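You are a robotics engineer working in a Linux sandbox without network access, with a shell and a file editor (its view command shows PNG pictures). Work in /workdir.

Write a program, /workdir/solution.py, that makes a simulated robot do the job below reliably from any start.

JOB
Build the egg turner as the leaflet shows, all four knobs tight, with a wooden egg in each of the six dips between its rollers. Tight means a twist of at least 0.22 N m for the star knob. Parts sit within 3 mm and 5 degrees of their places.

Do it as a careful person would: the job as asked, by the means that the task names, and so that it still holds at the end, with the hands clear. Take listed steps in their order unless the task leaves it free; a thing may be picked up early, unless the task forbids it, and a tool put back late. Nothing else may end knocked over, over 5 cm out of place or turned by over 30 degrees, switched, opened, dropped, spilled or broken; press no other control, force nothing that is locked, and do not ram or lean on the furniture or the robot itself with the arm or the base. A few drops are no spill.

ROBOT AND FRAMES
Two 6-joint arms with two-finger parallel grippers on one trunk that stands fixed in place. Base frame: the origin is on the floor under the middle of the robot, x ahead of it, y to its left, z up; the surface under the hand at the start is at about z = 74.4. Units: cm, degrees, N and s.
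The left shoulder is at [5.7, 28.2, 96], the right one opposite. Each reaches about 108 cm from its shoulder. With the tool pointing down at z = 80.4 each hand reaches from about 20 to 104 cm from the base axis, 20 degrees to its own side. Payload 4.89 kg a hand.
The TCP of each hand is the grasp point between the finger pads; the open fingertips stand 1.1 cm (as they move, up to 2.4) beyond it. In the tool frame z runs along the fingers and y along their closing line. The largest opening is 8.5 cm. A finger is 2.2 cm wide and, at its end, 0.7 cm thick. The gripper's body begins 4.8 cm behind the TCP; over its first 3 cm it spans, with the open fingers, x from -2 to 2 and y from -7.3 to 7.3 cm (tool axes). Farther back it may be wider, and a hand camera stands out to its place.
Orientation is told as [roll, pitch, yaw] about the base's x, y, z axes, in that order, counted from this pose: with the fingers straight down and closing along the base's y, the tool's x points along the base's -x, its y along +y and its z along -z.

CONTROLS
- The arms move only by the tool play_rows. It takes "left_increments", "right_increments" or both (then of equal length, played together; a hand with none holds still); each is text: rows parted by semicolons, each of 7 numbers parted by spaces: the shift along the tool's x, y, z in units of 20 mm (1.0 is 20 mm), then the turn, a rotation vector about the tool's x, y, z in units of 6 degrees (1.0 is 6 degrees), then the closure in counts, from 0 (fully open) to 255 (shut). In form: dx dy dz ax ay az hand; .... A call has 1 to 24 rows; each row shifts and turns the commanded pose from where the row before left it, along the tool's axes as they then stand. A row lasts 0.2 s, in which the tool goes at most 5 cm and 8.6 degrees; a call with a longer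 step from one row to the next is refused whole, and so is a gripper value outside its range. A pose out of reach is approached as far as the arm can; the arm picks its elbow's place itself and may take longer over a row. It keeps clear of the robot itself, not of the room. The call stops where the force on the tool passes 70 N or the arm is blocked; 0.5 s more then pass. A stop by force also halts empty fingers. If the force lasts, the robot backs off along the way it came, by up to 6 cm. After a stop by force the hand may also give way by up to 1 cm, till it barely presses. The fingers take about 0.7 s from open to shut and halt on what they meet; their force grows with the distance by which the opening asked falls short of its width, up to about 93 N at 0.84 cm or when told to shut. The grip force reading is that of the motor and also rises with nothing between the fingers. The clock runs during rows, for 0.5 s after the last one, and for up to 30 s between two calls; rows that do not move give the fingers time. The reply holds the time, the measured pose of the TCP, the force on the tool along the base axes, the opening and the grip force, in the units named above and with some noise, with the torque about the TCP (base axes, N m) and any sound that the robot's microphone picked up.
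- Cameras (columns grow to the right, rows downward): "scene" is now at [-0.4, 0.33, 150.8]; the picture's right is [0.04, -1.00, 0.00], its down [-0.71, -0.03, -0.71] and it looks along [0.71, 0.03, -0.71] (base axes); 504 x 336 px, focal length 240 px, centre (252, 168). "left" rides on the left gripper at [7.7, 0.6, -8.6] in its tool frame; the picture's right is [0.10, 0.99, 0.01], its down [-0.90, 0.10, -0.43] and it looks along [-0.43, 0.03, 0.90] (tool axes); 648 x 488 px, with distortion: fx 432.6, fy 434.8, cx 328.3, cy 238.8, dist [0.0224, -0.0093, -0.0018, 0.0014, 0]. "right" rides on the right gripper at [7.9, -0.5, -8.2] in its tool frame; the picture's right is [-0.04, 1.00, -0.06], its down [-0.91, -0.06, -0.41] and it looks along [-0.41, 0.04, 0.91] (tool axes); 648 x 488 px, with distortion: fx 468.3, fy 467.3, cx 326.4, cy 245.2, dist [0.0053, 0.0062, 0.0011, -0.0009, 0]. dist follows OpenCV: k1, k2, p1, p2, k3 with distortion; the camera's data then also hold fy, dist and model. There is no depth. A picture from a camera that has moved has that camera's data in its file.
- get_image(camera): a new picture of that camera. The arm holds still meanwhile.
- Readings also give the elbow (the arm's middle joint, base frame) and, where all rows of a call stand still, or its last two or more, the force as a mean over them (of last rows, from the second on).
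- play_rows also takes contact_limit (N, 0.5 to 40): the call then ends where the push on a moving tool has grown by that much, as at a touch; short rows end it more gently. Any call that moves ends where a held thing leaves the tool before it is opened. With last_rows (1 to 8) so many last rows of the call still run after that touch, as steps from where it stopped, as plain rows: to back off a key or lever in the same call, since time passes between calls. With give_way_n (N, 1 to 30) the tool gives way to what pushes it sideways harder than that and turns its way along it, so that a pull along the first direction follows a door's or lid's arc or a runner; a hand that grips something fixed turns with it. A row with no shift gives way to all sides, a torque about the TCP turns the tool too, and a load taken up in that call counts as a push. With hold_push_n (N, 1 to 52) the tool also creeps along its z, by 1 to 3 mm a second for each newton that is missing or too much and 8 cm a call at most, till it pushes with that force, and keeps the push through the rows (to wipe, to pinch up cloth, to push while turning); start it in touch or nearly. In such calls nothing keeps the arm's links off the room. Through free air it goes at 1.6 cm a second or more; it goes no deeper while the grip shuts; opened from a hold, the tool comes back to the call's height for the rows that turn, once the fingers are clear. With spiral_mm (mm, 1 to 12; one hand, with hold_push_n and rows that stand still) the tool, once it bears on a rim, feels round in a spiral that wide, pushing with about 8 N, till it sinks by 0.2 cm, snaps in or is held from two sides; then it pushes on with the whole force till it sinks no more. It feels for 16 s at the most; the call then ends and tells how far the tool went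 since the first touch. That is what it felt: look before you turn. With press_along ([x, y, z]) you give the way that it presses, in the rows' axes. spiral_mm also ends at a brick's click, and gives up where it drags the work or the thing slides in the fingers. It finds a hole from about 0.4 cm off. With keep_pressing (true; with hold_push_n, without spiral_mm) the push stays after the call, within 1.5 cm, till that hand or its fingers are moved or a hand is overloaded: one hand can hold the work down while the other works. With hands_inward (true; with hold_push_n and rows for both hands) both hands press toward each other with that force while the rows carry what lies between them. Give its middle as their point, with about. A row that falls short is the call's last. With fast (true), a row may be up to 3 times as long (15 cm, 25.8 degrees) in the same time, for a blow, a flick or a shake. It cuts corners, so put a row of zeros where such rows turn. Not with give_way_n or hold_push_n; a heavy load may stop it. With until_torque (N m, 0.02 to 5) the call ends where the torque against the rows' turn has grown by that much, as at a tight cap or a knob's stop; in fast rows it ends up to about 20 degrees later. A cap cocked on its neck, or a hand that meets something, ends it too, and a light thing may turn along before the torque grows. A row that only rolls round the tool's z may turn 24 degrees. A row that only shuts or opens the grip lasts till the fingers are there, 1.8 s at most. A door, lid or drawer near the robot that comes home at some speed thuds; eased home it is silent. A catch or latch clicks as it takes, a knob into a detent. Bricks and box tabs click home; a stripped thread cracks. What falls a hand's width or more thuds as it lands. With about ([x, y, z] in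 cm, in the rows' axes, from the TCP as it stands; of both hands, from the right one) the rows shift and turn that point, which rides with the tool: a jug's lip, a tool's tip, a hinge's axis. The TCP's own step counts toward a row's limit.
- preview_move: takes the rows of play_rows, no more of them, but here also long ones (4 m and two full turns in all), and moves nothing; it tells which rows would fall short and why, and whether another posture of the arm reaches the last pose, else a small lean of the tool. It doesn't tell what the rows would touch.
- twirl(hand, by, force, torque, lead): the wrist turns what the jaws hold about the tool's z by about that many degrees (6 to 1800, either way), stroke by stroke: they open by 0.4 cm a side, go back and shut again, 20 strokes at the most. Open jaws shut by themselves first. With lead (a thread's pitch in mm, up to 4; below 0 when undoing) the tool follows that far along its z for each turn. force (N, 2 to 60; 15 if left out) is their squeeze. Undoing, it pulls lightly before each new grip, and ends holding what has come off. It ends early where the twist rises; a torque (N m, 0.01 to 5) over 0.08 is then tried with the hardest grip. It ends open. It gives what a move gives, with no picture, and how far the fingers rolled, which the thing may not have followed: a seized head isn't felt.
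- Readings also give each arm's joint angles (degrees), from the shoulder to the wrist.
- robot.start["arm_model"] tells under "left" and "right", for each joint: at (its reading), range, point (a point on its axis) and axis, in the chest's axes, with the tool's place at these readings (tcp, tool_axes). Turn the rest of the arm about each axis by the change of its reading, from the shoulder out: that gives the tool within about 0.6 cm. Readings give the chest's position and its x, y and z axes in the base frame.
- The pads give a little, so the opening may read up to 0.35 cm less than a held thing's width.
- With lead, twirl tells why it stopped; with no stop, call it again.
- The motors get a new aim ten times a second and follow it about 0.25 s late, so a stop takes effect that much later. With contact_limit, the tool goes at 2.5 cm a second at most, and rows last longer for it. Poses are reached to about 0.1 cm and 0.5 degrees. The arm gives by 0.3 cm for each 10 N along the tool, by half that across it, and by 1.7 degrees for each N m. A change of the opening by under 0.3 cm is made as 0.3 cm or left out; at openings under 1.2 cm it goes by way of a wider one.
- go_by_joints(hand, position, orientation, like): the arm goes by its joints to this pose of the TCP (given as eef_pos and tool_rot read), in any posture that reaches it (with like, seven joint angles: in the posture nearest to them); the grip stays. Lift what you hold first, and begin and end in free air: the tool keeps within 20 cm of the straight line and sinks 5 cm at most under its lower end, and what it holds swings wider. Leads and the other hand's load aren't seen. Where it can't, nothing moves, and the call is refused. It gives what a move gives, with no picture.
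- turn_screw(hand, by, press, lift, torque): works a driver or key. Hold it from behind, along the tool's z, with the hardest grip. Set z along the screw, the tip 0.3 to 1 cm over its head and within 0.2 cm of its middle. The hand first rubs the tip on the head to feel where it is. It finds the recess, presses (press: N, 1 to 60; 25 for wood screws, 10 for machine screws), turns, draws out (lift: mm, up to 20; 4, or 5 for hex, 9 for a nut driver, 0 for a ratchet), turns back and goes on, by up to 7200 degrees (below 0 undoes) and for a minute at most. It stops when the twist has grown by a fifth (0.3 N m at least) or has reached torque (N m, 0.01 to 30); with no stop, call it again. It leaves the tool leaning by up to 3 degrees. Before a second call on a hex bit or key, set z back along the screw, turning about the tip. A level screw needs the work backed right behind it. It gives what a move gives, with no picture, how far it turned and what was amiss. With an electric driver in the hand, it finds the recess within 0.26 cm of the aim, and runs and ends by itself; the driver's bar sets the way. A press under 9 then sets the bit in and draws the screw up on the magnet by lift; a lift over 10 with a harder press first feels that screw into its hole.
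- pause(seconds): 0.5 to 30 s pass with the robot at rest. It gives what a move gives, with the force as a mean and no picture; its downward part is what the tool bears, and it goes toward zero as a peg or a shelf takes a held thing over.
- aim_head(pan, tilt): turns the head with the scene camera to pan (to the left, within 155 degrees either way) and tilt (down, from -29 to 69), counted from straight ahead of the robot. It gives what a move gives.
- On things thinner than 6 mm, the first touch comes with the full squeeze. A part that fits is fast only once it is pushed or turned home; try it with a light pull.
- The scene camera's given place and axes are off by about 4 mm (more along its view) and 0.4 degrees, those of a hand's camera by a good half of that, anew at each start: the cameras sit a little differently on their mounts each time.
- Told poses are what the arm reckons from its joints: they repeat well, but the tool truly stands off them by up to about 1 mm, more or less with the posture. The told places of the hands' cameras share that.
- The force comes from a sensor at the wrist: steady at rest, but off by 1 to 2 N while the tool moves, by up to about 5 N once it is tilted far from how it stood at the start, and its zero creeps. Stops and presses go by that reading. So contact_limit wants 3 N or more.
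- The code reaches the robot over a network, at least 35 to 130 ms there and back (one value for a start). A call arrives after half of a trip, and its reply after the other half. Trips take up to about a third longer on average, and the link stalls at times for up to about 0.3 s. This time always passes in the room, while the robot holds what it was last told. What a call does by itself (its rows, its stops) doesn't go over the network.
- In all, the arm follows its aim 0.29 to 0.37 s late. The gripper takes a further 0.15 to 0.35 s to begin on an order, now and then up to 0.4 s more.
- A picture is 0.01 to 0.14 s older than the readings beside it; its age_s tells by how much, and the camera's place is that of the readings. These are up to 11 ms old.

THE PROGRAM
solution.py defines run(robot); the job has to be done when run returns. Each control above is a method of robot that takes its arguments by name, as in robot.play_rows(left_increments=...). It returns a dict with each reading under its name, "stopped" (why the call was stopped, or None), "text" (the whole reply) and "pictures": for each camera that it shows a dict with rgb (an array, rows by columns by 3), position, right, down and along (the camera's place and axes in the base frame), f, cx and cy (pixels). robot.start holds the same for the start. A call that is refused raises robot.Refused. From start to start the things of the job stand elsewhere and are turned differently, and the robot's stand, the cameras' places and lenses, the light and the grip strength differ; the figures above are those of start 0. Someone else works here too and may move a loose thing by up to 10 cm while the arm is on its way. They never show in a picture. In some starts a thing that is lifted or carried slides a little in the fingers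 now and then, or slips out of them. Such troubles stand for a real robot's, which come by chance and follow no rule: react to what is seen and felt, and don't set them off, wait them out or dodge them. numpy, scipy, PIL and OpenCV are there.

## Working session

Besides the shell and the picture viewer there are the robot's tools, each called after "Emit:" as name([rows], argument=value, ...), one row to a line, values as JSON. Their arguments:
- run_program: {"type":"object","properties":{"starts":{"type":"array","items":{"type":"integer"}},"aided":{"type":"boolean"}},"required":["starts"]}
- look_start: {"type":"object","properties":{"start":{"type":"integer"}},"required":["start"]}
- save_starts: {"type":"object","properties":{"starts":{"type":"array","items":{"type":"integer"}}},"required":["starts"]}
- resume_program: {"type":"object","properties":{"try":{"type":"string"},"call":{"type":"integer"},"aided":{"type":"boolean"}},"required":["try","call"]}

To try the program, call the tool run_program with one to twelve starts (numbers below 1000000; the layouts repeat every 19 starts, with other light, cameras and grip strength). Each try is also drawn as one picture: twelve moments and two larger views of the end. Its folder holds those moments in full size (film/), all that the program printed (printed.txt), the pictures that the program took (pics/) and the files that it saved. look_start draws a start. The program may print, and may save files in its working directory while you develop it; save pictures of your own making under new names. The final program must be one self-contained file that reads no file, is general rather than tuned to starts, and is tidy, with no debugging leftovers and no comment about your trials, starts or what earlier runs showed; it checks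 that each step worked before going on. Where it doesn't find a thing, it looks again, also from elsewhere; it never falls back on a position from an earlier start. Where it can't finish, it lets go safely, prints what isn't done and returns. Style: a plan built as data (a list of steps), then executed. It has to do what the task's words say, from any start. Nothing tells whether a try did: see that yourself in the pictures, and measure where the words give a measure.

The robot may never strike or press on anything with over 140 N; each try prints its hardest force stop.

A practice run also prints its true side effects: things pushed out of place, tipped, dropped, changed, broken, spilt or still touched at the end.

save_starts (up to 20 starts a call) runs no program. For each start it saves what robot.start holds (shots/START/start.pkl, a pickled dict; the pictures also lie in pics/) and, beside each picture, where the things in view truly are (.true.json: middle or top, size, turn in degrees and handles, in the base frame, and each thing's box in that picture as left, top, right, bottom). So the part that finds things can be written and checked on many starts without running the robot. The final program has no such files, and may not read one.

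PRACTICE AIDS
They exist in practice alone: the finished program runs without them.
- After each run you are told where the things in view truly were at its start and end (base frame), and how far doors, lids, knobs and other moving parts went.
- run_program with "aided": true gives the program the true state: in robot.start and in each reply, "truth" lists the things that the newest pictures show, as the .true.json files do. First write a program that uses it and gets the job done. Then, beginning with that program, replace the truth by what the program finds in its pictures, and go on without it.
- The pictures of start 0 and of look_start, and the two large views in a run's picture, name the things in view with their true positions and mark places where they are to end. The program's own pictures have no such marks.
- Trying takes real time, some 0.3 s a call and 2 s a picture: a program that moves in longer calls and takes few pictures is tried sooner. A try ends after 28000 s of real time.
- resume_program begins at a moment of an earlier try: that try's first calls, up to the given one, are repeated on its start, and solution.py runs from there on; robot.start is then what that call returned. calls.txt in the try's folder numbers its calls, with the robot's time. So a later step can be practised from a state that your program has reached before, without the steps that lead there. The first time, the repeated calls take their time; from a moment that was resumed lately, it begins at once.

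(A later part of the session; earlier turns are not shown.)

```bash
cd /workdir && wc -l src/* && cat src/00_head.py src/30_arm.py
```

```text
  103 src/00_head.py
  138 src/10_shapes.py
  245 src/20_vision.py
  164 src/30_arm.py
  154 src/40_parts.py
  214 src/50_bench.py
  231 src/60_holds.py
  472 src/70_job.py
   84 src/80_plan.py
 1805 total
"""Build the egg turner from its leaflet and lay a wooden egg in each dip.

The parts are found with the hand cameras, by colour first and then by fitting
edge models. PLAN, at the end of the file, lists the steps in the leaflet's order.
Units are cm, degrees and N; a pose is a 4 x 4 matrix in the base frame.
"""
import itertools
from collections import Counter
from dataclasses import dataclass, field, replace
from functools import cached_property, lru_cache

import cv2
import numpy as np
from scipy.spatial import ConvexHull
from scipy.spatial.transform import Rotation


class Trouble(Exception):
    """A step did not go as it should."""


# ---------------------------------------------------------------- poses

def shift(x=0.0, y=0.0, z=0.0):
    pose = np.eye(4)
    pose[:3, 3] = x, y, z
    return pose


def turn(roll=0.0, pitch=0.0, yaw=0.0):
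    pose = np.eye(4)
    pose[:3, :3] = Rotation.from_euler("xyz", [roll, pitch, yaw], degrees=True).as_matrix()
    return pose


def twist(step):
    """The pose made of a shift and a rotation vector (six numbers)."""
    pose = shift(*step[:3])
    pose[:3, :3] = Rotation.from_rotvec(step[3:6], degrees=True).as_matrix()
    return pose


def rotation_vector(pose):
    return Rotation.from_matrix(pose[:3, :3]).as_rotvec(degrees=True)


def angle_between(a, b):
    return np.linalg.norm(rotation_vector(a @ inv(b)))


def inv(pose):
    return np.linalg.inv(pose)


def carry(pose, points):
    return np.asarray(points, float) @ pose[:3, :3].T + pose[:3, 3]


def place_of(pose):
    return pose[:3, 3].copy()


def yaw_of(pose):
    return np.degrees(np.arctan2(pose[1, 0], pose[0, 0]))


def tilt_of(pose):
    return np.degrees(np.arccos(np.clip(pose[2, 2], -1, 1)))


def levelled(pose):
    return shift(*place_of(pose)) @ turn(yaw=yaw_of(pose))


def scaled(pose, scale):
    return shift(*((scale - 1) * place_of(pose))) @ pose


def raised(pose, by):
    return shift(z=by) @ pose


def at_height(pose, z):
    return raised(pose, z - pose[2, 3])


def apart(a, b):
    """The level distance between two poses."""
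    return np.hypot(*(a[:2, 3] - b[:2, 3]))


def wrap(angle, period=360.0):
    return (angle + period / 2) % period - period / 2


def unit(vectors):
    vectors = np.asarray(vectors, float)
    return vectors / (np.linalg.norm(vectors, axis=-1, keepdims=True) + 1e-12)


DOWN = np.diag([-1.0, 1.0, -1.0, 1.0])  # the tool at roll = pitch = yaw = 0


# ---------------------------------------------------------------- arms

WIDE_OPEN = 8.52
STRETCH = 81.0       # how far the wrist may get from the shoulder's axis
SPIN = 173.0         # how far the last joint may turn either way


def stance(x, y, z, lean=0.0, yaw=0.0):
    """A pose of the tool, pointing down or leaning ahead."""
    return shift(x, y, z) @ turn(0, -lean, yaw) @ DOWN


def backed(tool, by):
    """The tool's pose, drawn back as steeply upward as the pads allow."""
    return shift(*(by * unit([0, 0, 1] - tool[2, 1] * tool[:3, 1]))) @ tool


class Link:
    """The calls to the robot, and its last readings."""

    def __init__(self, robot):
        self.robot, self.reply = robot, robot.start

    def call(self, control, **arguments):
        try:
            self.reply = getattr(self.robot, control)(**arguments)
        except self.robot.Refused as refusal:
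            raise Trouble(f"{control} was refused: {refusal}") from refusal
        return self.reply


class Arm:
    """One arm with its gripper and camera. It keeps count of the commanded pose."""

    def __init__(self, link, name):
        self.link, self.name = link, name
        self.side = 1 if name == "left" else -1
        self.camera = Camera()
        self.aim = self.pose
        self.asked = WIDE_OPEN
        self.hold = None
        self.rest = stance(49, 41 * self.side, 104, 46, -46 * self.side)  # out of the way, facing the board
        model = link.robot.start["arm_model"][name]
        points, axes = np.array(model["point"]), np.array(model["axis"])
        self.shoulder = points[0] + link.reply["chest position"]
        self.side_step = abs((points[5] - points[0]) @ axes[1])
        self.wrist_step = abs((points[6] - points[5]) @ axes[5])
        self.tool_length = abs((model["tcp"] - points[5]) @ axes[6])

    def reading(self, what):
        return self.link.reply[f"{self.name}_{what}"]

    @property
    def pose(self):
        return shift(*self.reading("eef_pos")) @ turn(*self.reading("tool_rot")) @ DOWN

    @property
    def opening(self):
        return self.reading("grip_width")

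    def wrist(self, pose):
        return pose[:3, 3] - self.tool_length * pose[:3, 2]

    def posture(self, pose):
        """For a tool pose: the arm's stretch, and its heading and the wrist's pitch, cant and spin."""
        wrist = self.wrist(pose) - self.shoulder
        sideways = np.arcsin(min(1, self.side_step / np.hypot(*wrist[:2])))
        heading = np.arctan2(wrist[1], wrist[0]) + self.side * sideways
        plane = np.array([[np.cos(heading), np.sin(heading), 0], [0, 0, 1]])
        x, y, z = (plane @ pose[:3, :3]).T
        ahead = np.array([-z[1], z[0]]) / np.hypot(*z)
        stretch = np.hypot(*(plane @ wrist - self.wrist_step * ahead))
        cant = np.arctan2(pose[:2, 2] @ [-np.sin(heading), np.cos(heading)], np.hypot(*z))
        return stretch, np.degrees([heading, np.arctan2(z[0], -z[1]), cant, np.arctan2(-y @ ahead, -x @ ahead)])

    def reaches(self, pose):
        stretch, (_, pitch, cant, spin) = self.posture(pose)
        return 25 < stretch < STRETCH and -80 < pitch < 115 and abs(cant) < 66 and abs(spin) < SPIN

    def within_reach(self, pose):
        """The pose, drawn level toward the shoulder as far as it has to be."""
        inward = unit((self.shoulder - self.wrist(pose)) * [1, 1, 0])
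        while self.posture(pose)[0] > STRETCH + 0.35:
            pose = shift(*(0.1 * inward)) @ pose
        return pose

    def line(self, start, end, step):
        """Poses from start to end, a row apart, along which the wrist's joints turn evenly."""
        first, last = (np.r_[place_of(pose), self.posture(pose)[1]] for pose in (start, end))
        count = int(np.linalg.norm(place_of(end - start)) / step) + 1
        while True:
            poses = [self.within_reach(shift(x, y, z) @ turn(cant, -pitch, heading) @ turn(yaw=spin) @ DOWN)
                     for x, y, z, heading, pitch, cant, spin in np.linspace(first, last, count + 1)]
            longest = max(max(np.linalg.norm(place_of(a - b)) / 4.8, angle_between(a, b) / 8.3)
                          for a, b in zip(poses, poses[1:]))
            if longest <= 1:
                return poses[1:]
            count = int(count * longest) + 1

    def path(self, waypoints, step):
        poses = [self.aim]
        for waypoint in waypoints:
            if len(poses) == 1 or not np.allclose(waypoint, poses[-1], atol=1e-3):
                poses += self.line(poses[-1], self.within_reach(waypoint), step)
        return poses[1:]

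    def rows(self, poses):
        closure = int(round(np.clip((WIDE_OPEN - self.asked) * 30, 0, 255)))
        steps = [inv(a) @ b for a, b in zip([self.aim] + poses, poses)]
        return "; ".join(" ".join(f"{v:.5f}" for v in (*place_of(step) / 2, *rotation_vector(step) / 6))
                         + f" {closure}" for step in steps)

    def play(self, poses, **options):
        """Play the poses as rows; tells why they were stopped, if they were."""
        for first in range(0, len(poses), 24):
            batch = poses[first:first + 24]
            options[f"{self.name}_increments"] = self.rows(batch)
            stopped = self.link.call("play_rows", **options)["stopped"]
            if np.linalg.norm(place_of(batch[-1] - self.pose)) > 1.5 or angle_between(batch[-1], self.pose) > 5:
                stopped = stopped or "it fell short"
            self.aim = self.pose if stopped else batch[-1]
            if self.hold and ("left the tool" in (stopped or "") or self.opening < self.asked + 0.12):
                lost, self.hold = self.hold, None
                raise Trouble(f"the {lost.kind.name} slipped out of the fingers")
            if stopped:
                return stopped
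        return None

    def recount(self):
        """Bring the count of the commanded pose in line with the readings; the hand has to be free."""
        off = np.r_[place_of(self.aim - self.pose), rotation_vector(self.aim @ inv(self.pose))]
        play = np.repeat([0.06, 0.28], 3)
        excess = twist(np.clip(off, -play, play) - off)
        self.aim = self.aim.copy()
        self.aim[:3, 3] += excess[:3, 3]
        self.aim[:3, :3] = excess[:3, :3] @ self.aim[:3, :3]

    def go(self, *waypoints, step=4.0):
        """Move through free air."""
        stopped = self.play(self.path(waypoints, step))
        if stopped:
            raise Trouble(f"the {self.name} arm was stopped: {stopped}")
        self.recount()

    def feel(self, target, force, step):
        """Move until a touch; tells whether there was one."""
        return bool(self.play(self.path([target], step), contact_limit=force))

    def load(self):
        """The upward force and the torque about the vertical, as means of several readings at rest."""
        loads = []
        for _ in range(3):
            self.link.call("pause", seconds=0.5)
            loads.append((self.reading("mean force")[2], self.reading("ft_torque")[2]))
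        return np.mean(loads, 0)

    def grip(self, opening, pose=None):
        self.asked = opening
        self.play([self.aim if pose is None else pose])
        return self.opening

    def look(self):
        picture = self.link.robot.get_image(camera=self.name)["pictures"][self.name]
        return View(picture, self.camera, self.pose, self.opening)
```

```bash
cd /workdir && cat src/40_parts.py src/60_holds.py
```

```text
# ---------------------------------------------------------------- the kit, at scale 1

# In the board's frame the origin is under its middle, x runs along the rails and y toward the posts.
BOARD_TOP, RAIL_TOP, STRIP_TOP, STUD_TOP, POST_TOP = 1.8, 5.4, 6.5, 7.3, 7.45
STUD_X, PLAIN_ROW, POST_ROW, BAR_ROW = 13.5, -9.7, 6.9, 9.4
NOTCHES = (-9.3, -3.1, 3.1, 9.3)
AXLE_HEIGHT, ROLLER_ROW, WAIST, WHEEL = 4.7, -1.4, 3.5, 10.8


def board_shape():
    shape = prism(oblong(16, 11.4), 0, BOARD_TOP, PALE, crease=True, top_only=True)
    shape += block(-16, 16, -11.4, 11.4, 0, BOARD_TOP)
    for x, y in itertools.product((-STUD_X, STUD_X), (PLAIN_ROW, POST_ROW)):
        shape += lathe([(BOARD_TOP, 0.297), (STUD_TOP, 0.297)], PLAIN).moved(shift(x, y))
    fork = [(1.38, BOARD_TOP), (1.38, POST_TOP), (0.9, POST_TOP), (0.7, POST_TOP - 0.25), (0.7, 6.0)]
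    post = prism(fork + [(-x, z) for x, z in fork[::-1]], -0.58, 0.58, PLAIN)
    for x0, x1, top in ((-1.38, 1.38, 6.0), (-1.38, -0.7, POST_TOP), (0.7, 1.38, POST_TOP)):
        post += block(x0, x1, BOARD_TOP, top, -0.58, 0.58)
    for x in (-6.2, 6.2):
        shape += post.moved(shift(x, BAR_ROW) @ turn(90, 0, 90))
    return shape


def rail_shape():
    notch = [(0.78, 3.58), (0.58, 3.33), (0.58, 2.4), (-0.58, 2.4), (-0.58, 3.33), (-0.78, 3.58)]
    outline = [(-14.8, 3.58), (-14.8, 0.04), (14.8, 0.04), (14.8, 3.58)]
    outline += [(at + x, z) for at in NOTCHES[::-1] for x, z in notch]
    shape = prism(outline, -0.895, 0.895, WOOD).moved(turn(roll=90)) + block(-14.8, 14.8, -0.9, 0.9, 0, 2.4)
    for x0, x1 in zip((-15.45, *NOTCHES), (*NOTCHES, 15.45)):
        shape += block(x0 + 0.65, x1 - 0.65, -0.9, 0.9, 0, 3.52)
    return sum((bore(x, 0.1, 3.5, 0.372, BORE) for x in (-STUD_X, STUD_X)), shape)


def strip_shape():
    shape = prism(oblong(14.81, 0.895), 0.05, 1.07, BLUE) + block(0.42 - STUD_X, STUD_X - 0.42, -0.86, 0.86, 0.05, 1.07)
    for half in (turn(), turn(yaw=180)):
        shape += (block(-14.77, 14.77, 0.42, 0.86, 0.05, 1.07) + block(STUD_X + 0.42, 14.77, -0.86, 0.86, 0.05, 1.07)
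                  + bore(STUD_X, 0.25, 0.92, 0.388, BLUE)).moved(half)
    return shape


def bar_shape():
    quarter = [(8.05, -0.585), (8.05, -1.08), (8.8, -1.08), (8.8, -0.585), (11.49, -0.585)]
    half = [(-x, y) for x, y in quarter[::-1]] + quarter
    return (prism(half + [(-x, -y) for x, y in half], 0.04, 1.17, RED)
            + block(-11.49, 11.49, -0.585, 0.585, 0.04, 1.17)
            + block(8.05, 8.8, -1.08, 1.08, 0.04, 1.17) + block(-8.8, -8.05, -1.08, 1.08, 0.04, 1.17)
            + lathe([(1.2, 0.6), (1.8, 0.8), (2.5, 0.82), (3.1, 0.62)], PLAIN))


def roller_shape():
    body = [(-7, 2.22), (-WAIST, 1.63), (0, 2.22), (WAIST, 1.63), (7, 2.22)]
    return (lathe([(-9.2, 0.49), (-7, 0.49)], PLAIN) + lathe(body, PLAIN) + lathe([(7, 0.49), (10, 0.49)], PLAIN)
            + lathe([(10, 1.59), (11.56, 1.59)], BLACK)).moved(turn(pitch=90))


def knob_shape():
    star = ring(36) * np.tile([1.508, 1.408, 1.268, 1.228, 1.268, 1.408], 6)[:, None]
    return (prism(star, 1.25, 2.3, BLACK) + lathe([(1.25, 1.27), (2.3, 1.27)], BLACK).bulk()
            + lathe([(0, 0.9), (0.7, 0.9)], BLACK) + lathe([(0.7, 0.7), (1.25, 0.7)], BLACK).bulk())


def egg_shape():
    angles = np.radians(np.linspace(-80, 80, 21))
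    profile = zip(2.64 * np.sin(angles), 1.97 * np.cos(angles) * (1 - 0.106 * np.sin(angles)))
    return lathe(list(profile), PLAIN).moved(turn(pitch=90))


def slab_shape(x, y, height):
    return prism(oblong(x, y), 0, height, WOOD) + block(-x, x, -y, y, 0, height)


def patch(tone, height, outline, margin, weight=1.0):
    """A tone that fills an outline but not the margin round it."""
    outline = np.array(outline, float)
    middle = outline.mean(0)
    growth = 1 + margin / np.abs(outline - middle).max(0)
    share = 1 / (growth.prod() - 1)
    return [(tone, height, weight * (1 + share), outline),
            (tone, height, -weight * (1 + share), middle + (outline - middle) * growth)]


@dataclass(eq=False)
class Kind:
    """A kind of thing. Its x axis is its long one."""
    name: str
    number: int      # how many the kit has
    shape: Shape
    rest: float      # the height of its origin over the table
    patches: list    # its colours seen from above: tone, height, weight, outline
    yaws: range      # the turns at which to look for these
    room: tuple      # how far apart two finds have to be, along and across
    tries: list      # the poses, counted from a find, at which to begin a fit
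    slack: tuple     # how unsure its pose is before a fit
    falls: list = ()  # the poses, counted from its usual one, in which a fall may leave it
    play: float = 0.0  # how far it can slide lengthwise in its seat
    ways: tuple = (0,)  # the turns at which to look for it in its seat

    @property
    def rolls(self):
        return self.rest > 0

    @property
    def size(self):
        return np.abs(self.shape.corners()).max()

    def steadied(self, pose):
        """The same pose; for a round thing, rolled until its y axis is level."""
        return pose @ turn(roll=-np.degrees(np.arctan2(pose[2, 1], pose[2, 2]))) if self.rolls else pose


def make_kit(scale):
    """The kinds by name, at the size that they have here."""
    flat = (1, 1, 0.02, 0, 0, 3)
    both_ways = [turn(), turn(yaw=180)]
    lengthwise = [shift(x) for x in (0, -1, 1, -2.2, 2.2)]
    body = np.array(oblong(7, 1.9)) - [WHEEL, 0]

    def slab(x, y, height):
        return patch(TABLE, height, oblong(x, y), 1.2, -0.7) + patch(WOOD, height, oblong(x, y), 1.2, 0.6)

    def sides(y, z, roll):
        return [shift(0, side * y, z) @ turn(roll=side * roll) for side in (-1, 1)]

    kinds = [
        Kind("board", 1, board_shape(), 0.0, patch(PALE, BOARD_TOP, oblong(16, 11.4), 2.0, 0.6)
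             + patch(TABLE, BOARD_TOP, oblong(16, 11.4), 2.0, -0.6), range(0, 360, 4), (17, 13), both_ways, flat),
        Kind("roller", 4, roller_shape(), 2.6, patch(BLACK, 0.0, oblong(1.0, 1.6), 1.2, 0.8)
             + [(WOOD, 0.5, 0.15, body), (TABLE, 0.5, -0.4, body)], range(0, 360, 6), (3, 3.5),
             [turn(yaw=yaw) @ shift(-WHEEL) for yaw in sorted(range(-32, 33, 4), key=abs)], (1, 1, 0.3, 0, 1, 5),
             play=0.4),
        Kind("egg", 6, egg_shape(), 2.4, patch(WHITE, 0.0, ring(16) * [2.6, 1.95], 1.0),
             range(0, 180, 15), (3.4, 3.0), both_ways, (1, 1, 0.4, 0, 5, 20),
             [turn(pitch=pitch) for pitch in (-60, 60)], play=0.6, ways=(0, 180)),
        Kind("rail", 2, rail_shape(), 0.0, patch(WOOD, 2.2, oblong(14.8, 1.1), 2.0),
             range(0, 180, 2), (24, 2.1), lengthwise, flat, sides(1.8, 0.9, 90) + [shift(z=3.6) @ turn(roll=180)]),
        Kind("bar", 1, bar_shape(), 0.0, patch(RED, 0.7, oblong(11.5, 0.7), 1.2),
             range(0, 180, 2), (20, 3), lengthwise, flat, sides(0.45, 1.28, 100), play=1.3),
        Kind("strip", 2, strip_shape(), 0.0, patch(BLUE, 0.7, oblong(14.8, 0.9), 1.2),
             range(0, 180, 2), (24, 1.4), lengthwise, flat, sides(0.55, 0.9, 90)[:1]),
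        Kind("knob", 4, knob_shape(), 0.0, patch(BLACK, 1.8, 1.4 * ring(16), 1.2),
             range(1), (1.7, 1.7), [turn(yaw=yaw) for yaw in (0, 20, 40)], (1, 1, 0.02, 0, 0, 20),
             [turn(yaw=yaw) @ shift(-1.4, 0, 1.32) @ turn(pitch=90) @ turn(yaw=30) for yaw in range(0, 360, 60)]
             + [shift(z=2.3) @ turn(roll=180)], ways=(0, 20, 40)),
        Kind("tray", 1, slab_shape(18.45, 3.16, 1.35), 0.0, slab(18.3, 3.1, 1.3),
             range(0, 180, 2), (20, 5), lengthwise, flat),
        Kind("rack", 1, slab_shape(12.2, 8.16, 1.14), 0.0, slab(12.2, 8.2, 1.5),
             range(0, 180, 3), (14, 10), lengthwise, flat),
    ]
    for kind in kinds:
        kind.shape, kind.rest = kind.shape.moved(np.eye(4), scale), scale * kind.rest
        kind.patches = [(tone, scale * z, weight, scale * outline) for tone, z, weight, outline in kind.patches]
        kind.tries, kind.falls = ([scaled(pose, scale) for pose in poses] for poses in (kind.tries, kind.falls))
    return {kind.name: kind for kind in kinds}


# ---------------------------------------------------------------- choosing how to hold a part

DETOUR = 5.0         # what it costs to pass a part to the other hand, or to set it down on the way
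STAND_OFF = 9.0      # from where one hand comes to take a part from the other
SWING = 7.5          # the angle between the poses of a turning stroke


@dataclass
class Grip:
    """A way to take a part. Its frame lies between the pads, with y along their closing line and z toward the hand."""
    frame: np.ndarray
    width: float
    depth: float         # how far the fingertips pass the frame's origin
    floor: float         # how far their corners may pass it when the hand leans
    cost: float = 0.0
    drop: float = 0.0    # how far over its seat the part is let go, to keep the fingers clear
    leans: range = range(-48, 49, 6)

    def tool(self, scale, lean):
        sine, cosine = np.sin(np.radians(abs(lean))), np.cos(np.radians(lean))
        depth = min(self.depth, (scale * self.floor - 1.1 * sine) / cosine)
        return scaled(self.frame, scale) @ turn(pitch=-lean) @ shift(z=tip_length(scale * self.width) - depth) @ DOWN


@dataclass(eq=False)
class Hold:
    """How a hand holds a part."""
    arm: Arm
    kind: Kind
    grip: Grip
    tool: np.ndarray           # the tool's pose in the part's frame
    width: float
    origin: np.ndarray = None  # where the part was taken from


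@dataclass(eq=False)
class Visit:
    """A hand's coming to a place of a part, to take it from there or to leave it there."""
    hold: Hold
    thing: Thing
    opening: float
    tools: list      # the tool's poses there
    around: Shape
    strain: float    # what the visit costs at least

    @cached_property
    def cost(self):
        room = self.around.distance(np.vstack([carry(tool, gripper_points(self.opening)) for tool in self.tools]))
        return self.strain + 0.5 * ramp(room, 0.8, 0.3) + 2 * ramp(room, 0.3, 0) + 20 * ramp(room, 0, -0.8)


@dataclass
class Transfer:
    """A way to move a thing."""
    taking: Visit
    leaving: Visit
    cost: float
    meeting: np.ndarray = None  # the pose at which the thing changes hands, if it does
    staged: bool = False        # whether it is only set down, to be taken anew


@lru_cache
def gripper_points(opening):
    """Points on the outside of the fingers, the gripper and its camera, in the tool frame."""
    half, tip = opening / 2, tip_length(opening)
    outline = [(1.1, half, tip), (1.1, half + 0.7, tip), (1.1, half + 1.5, tip - 0.7),
               (1.1, half + 1.6, tip - 2.0), (1.1, half + 1.8, tip - 3.4), (2.0, half + 2.4, tip - 4.8),
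               (2.0, half / 2 + 5.2, -4.8), (2.0, 2.5, -4.8), (2.0, 0.0, -4.8)]
    fingers = [(x, side * y, z) for width, y, z in outline for x in (-width, 0, width) for side in (-1, 1)]
    return np.array(fingers + list(itertools.product(np.arange(-8, 11.1, 1.0), (-2, 0, 2), (-8.0, -11.0))))


@lru_cache
def gripper_shape(opening):
    fingers = Shape(solids=[hull(points) for points in finger_solids(opening)])
    return fingers + block(-4.5, 4.5, -5, 5, -30, -6) + block(-8, 11, -2.5, 2.5, -13, -7.5)


def list_holds(bench, arms, kind, grips):
    return [Hold(arm, kind, grip, grip.tool(bench.scale, lean), bench.scale * grip.width)
            for arm in arms for grip in grips for lean in grip.leans]


def list_visits(bench, around, holds, thing, gaps, rise=2.5, sweep=(0,), cost=0.0, seating=False):
    """The visits that the arms can make to a thing, turning it through the sweep and lifting it by the rise."""
    around = around.near(thing.middle(), 25)
    poses = [thing.pose @ turn(yaw=-angle) for angle in sweep]
    for hold in holds:
        arm, tools = hold.arm, [raised(pose @ hold.tool, seating * hold.grip.drop) for pose in poses]
        tilt = tilt_of(tools[0] @ DOWN)
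        if tilt > 55 or not all(arm.reaches(tool) for tool in [raised(tools[0], rise), *tools]):
            continue
        points = gripper_points(hold.width)
        if (carry(tools[0], points)[:, 2] + 0.1 * (points[:, 2] - tip_length(hold.width))).min() > bench.table:
            stretch, (_, _, _, spin) = arm.posture(tools[0])
            strain = (cost + hold.grip.cost + (tilt / 28) ** 2 + seating * 6 * ramp(tilt, 34, 48)
                      + (spin / 280) ** 2 + 0.4 * ramp(stretch, 65, STRETCH))
            for gap in gaps:
                yield Visit(hold, thing, hold.width + 2 * gap, tools, around, strain + max(gaps) - gap)


def direct_transfer(takings, leavings):
    """The easiest transfer with one hand, or None."""
    by_hold = {}
    for leaving in leavings:
        by_hold.setdefault(leaving.hold, []).append(leaving)
    pairs = [(taking, leaving) for taking in takings for leaving in by_hold.get(taking.hold, ())]
    best = None
    for taking, leaving in sorted(pairs, key=lambda pair: pair[0].strain + pair[1].strain):
        if best and taking.strain + leaving.strain >= best.cost:
            break
        if not best or taking.cost + leaving.cost < best.cost:
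            best = Transfer(taking, leaving, taking.cost + leaving.cost)
    return best


def find_meeting(bench, giving, taking):
    """A pose of the part, high over the table, at which both hands can hold it and come and go; or None."""
    def strain(pose):
        if not all(hold.arm.reaches(pose @ hold.tool) for hold in holds):
            return np.inf
        return sum(((hold.arm.posture(pose @ hold.tool)[1] / [180, 100, 66, 200]) ** 2).sum() for hold in holds)

    def way_is_free(pose, hold, other):
        arm, points = hold.arm, gripper_points(hold.width + 2.5)
        solids = (hold.kind.shape + gripper_shape(other.width).moved(other.tool)).moved(pose)
        waiting = pose @ hold.tool @ shift(z=-STAND_OFF)
        return arm.reaches(waiting) and all(arm.reaches(tool) and solids.distance(carry(tool, points)) > 2
                                            for tool in arm.line(arm.rest, waiting, 3))

    holds = giving, taking
    middle = shift(*(-place_of(giving.tool + taking.tool) / 2))
    turns = [turn(*angles) @ middle
             for angles in itertools.product(range(0, 360, 15), range(-75, 76, 15), range(0, 360, 15))]
    turns = [pose for pose in turns if all(hold.arm.side * hold.arm.wrist(pose @ hold.tool)[1] > 12 for hold in holds)]
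    for before in (5, 12, 20):
        for pose in sorted((shift(bench.front[0, 3] - before, 0, 110) @ pose for pose in turns), key=strain)[:10]:
            if strain(pose) < np.inf and way_is_free(pose, giving, taking) and way_is_free(pose, taking, giving):
                return pose
    return None


def relayed_transfer(bench, takings, leavings):
    """The easiest transfer from one hand to the other, or None."""
    def best_of_each_hold(visits):
        likely = sorted(visits, key=lambda visit: visit.strain)[:1500]
        return {visit.hold: visit for visit in sorted(likely, key=lambda visit: -visit.cost)}.values()

    transfers = []
    for taking, leaving in itertools.product(best_of_each_hold(takings), best_of_each_hold(leavings)):
        first, second = taking.hold, leaving.hold
        facing = -first.tool[:3, 2] @ second.tool[:3, 2]
        if (first.arm is not second.arm and facing < 0.93
                and np.linalg.norm(first.arm.wrist(first.tool) - second.arm.wrist(second.tool)) > 28):
            transfers.append(Transfer(taking, leaving, DETOUR + taking.cost + leaving.cost + 2 * ramp(facing, 0.7, 0.93)))
    transfers = sorted(transfers, key=lambda transfer: transfer.cost)[:3000]
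    for transfer in transfers:
        first, second = transfer.taking.hold, transfer.leaving.hold
        points = carry(inv(first.tool) @ second.tool, gripper_points(second.width + 1.5))
        room = gripper_shape(first.width + 0.6).distance(points)
        transfer.cost += 3 * ramp(room, 4, 0) + 3 * ramp(room, 0.3, 0) if room > -0.1 else np.inf
    for transfer in sorted(transfers, key=lambda transfer: transfer.cost)[:40]:
        if transfer.cost < np.inf:
            transfer.meeting = find_meeting(bench, transfer.taking.hold, transfer.leaving.hold)
            if transfer.meeting is not None:
                return transfer
    return None


def easiest(*transfers):
    return min(filter(None, transfers), key=lambda transfer: transfer.cost, default=None)


def free_spots(bench, kind):
    """Poses at which a thing could be set down, those nearest to the robot's middle first."""
    points = kind.shape.edges[::10, :3]
    spots = [shift(x, y, bench.table + kind.rest) @ turn(yaw=yaw)
             for x, y in MAP[::12, ::12][bench.bare[::12, ::12] > 2.5] for yaw in range(0, 360, 45)]
    spots = [spot for spot in spots if on_map(bench.bare, carry(spot, points)).min() > 1.5]
    if len(bench.seated) < 2:
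        spots += [bench.place((0, ROLLER_ROW, BOARD_TOP, yaw)) for yaw in (0, 180)]
    return sorted(spots, key=lambda spot: spot[0, 3] + abs(spot[1, 3]))


def choose_transfer(bench, arms, step, seat, things, misses):
    """The easiest way to bring one of the things to the seat, or None. Tool poses that missed before are shunned."""
    def takings_of(thing):
        return list(list_visits(bench, bench.obstacles(thing), holds + rescues, thing, (0.3, 0.55)))

    def any_transfer(ends):
        direct = direct_transfer(takings, ends)
        return direct if direct and direct.cost < DETOUR else easiest(direct, relayed_transfer(bench, takings, ends))

    kind, around = bench.kit[step.kind], bench.obstacles()
    holds, rescues = (list_holds(bench, arms, kind, grips) for grips in (step.grips, step.rescues))
    takings = sum(map(takings_of, things), [])
    for visit, miss in itertools.product(takings, misses):
        visit.strain += 3 * (apart(visit.tools[0], miss) < 1.5 and angle_between(visit.tools[0], miss) < 25)
    leavings = [visit for change, cost in step.turns
                for visit in list_visits(bench, around, holds, Thing(kind, bench.place(seat) @ change), (0.3,),
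                                         step.hover * bench.scale, step.sweep, cost, seating=True)]
    best = any_transfer(leavings)
    if kind.rolls or best and best.cost < DETOUR + 2:
        return best
    stops = []
    for spot in free_spots(bench, kind)[:16]:
        onward = direct_transfer(takings_of(Thing(kind, spot)), leavings)
        if onward and onward.cost < DETOUR + 1:
            stops += list_visits(bench, around, holds, Thing(kind, spot, fallen=True), (0.3,), cost=onward.cost + 2)
    staged = any_transfer(stops)
    return easiest(best, staged and replace(staged, staged=True))


def choose_visit(bench, arms, grips, seat, spans=(0,)):
    """The easiest visit to a seated part, to turn it clockwise through one of the spans."""
    seated = bench.seated[seat]
    holds, around = list_holds(bench, arms, seated.kind, grips), bench.obstacles(seated)
    visits = [visit for span in spans
              for visit in list_visits(bench, around, holds, Thing(seated.kind, bench.board @ seated.pose), (0.3, 0.6),
                                       sweep=np.arange(0, span + 1, SWING), cost=-span / 100)]
    if not visits:
        raise Trouble(f"the {seated.kind.name} is out of reach")
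    return min(sorted(visits, key=lambda visit: visit.strain)[:200], key=lambda visit: visit.cost)


def choose_rest(bench, hold):
    """Where a held part can be set down: where it came from, or else on a free spot."""
    return next((spot for spot in [hold.origin, *free_spots(bench, hold.kind)]
                 if tilt_of(spot @ hold.tool @ DOWN) < 60 and hold.arm.reaches(spot @ hold.tool)), levelled(hold.origin))
```

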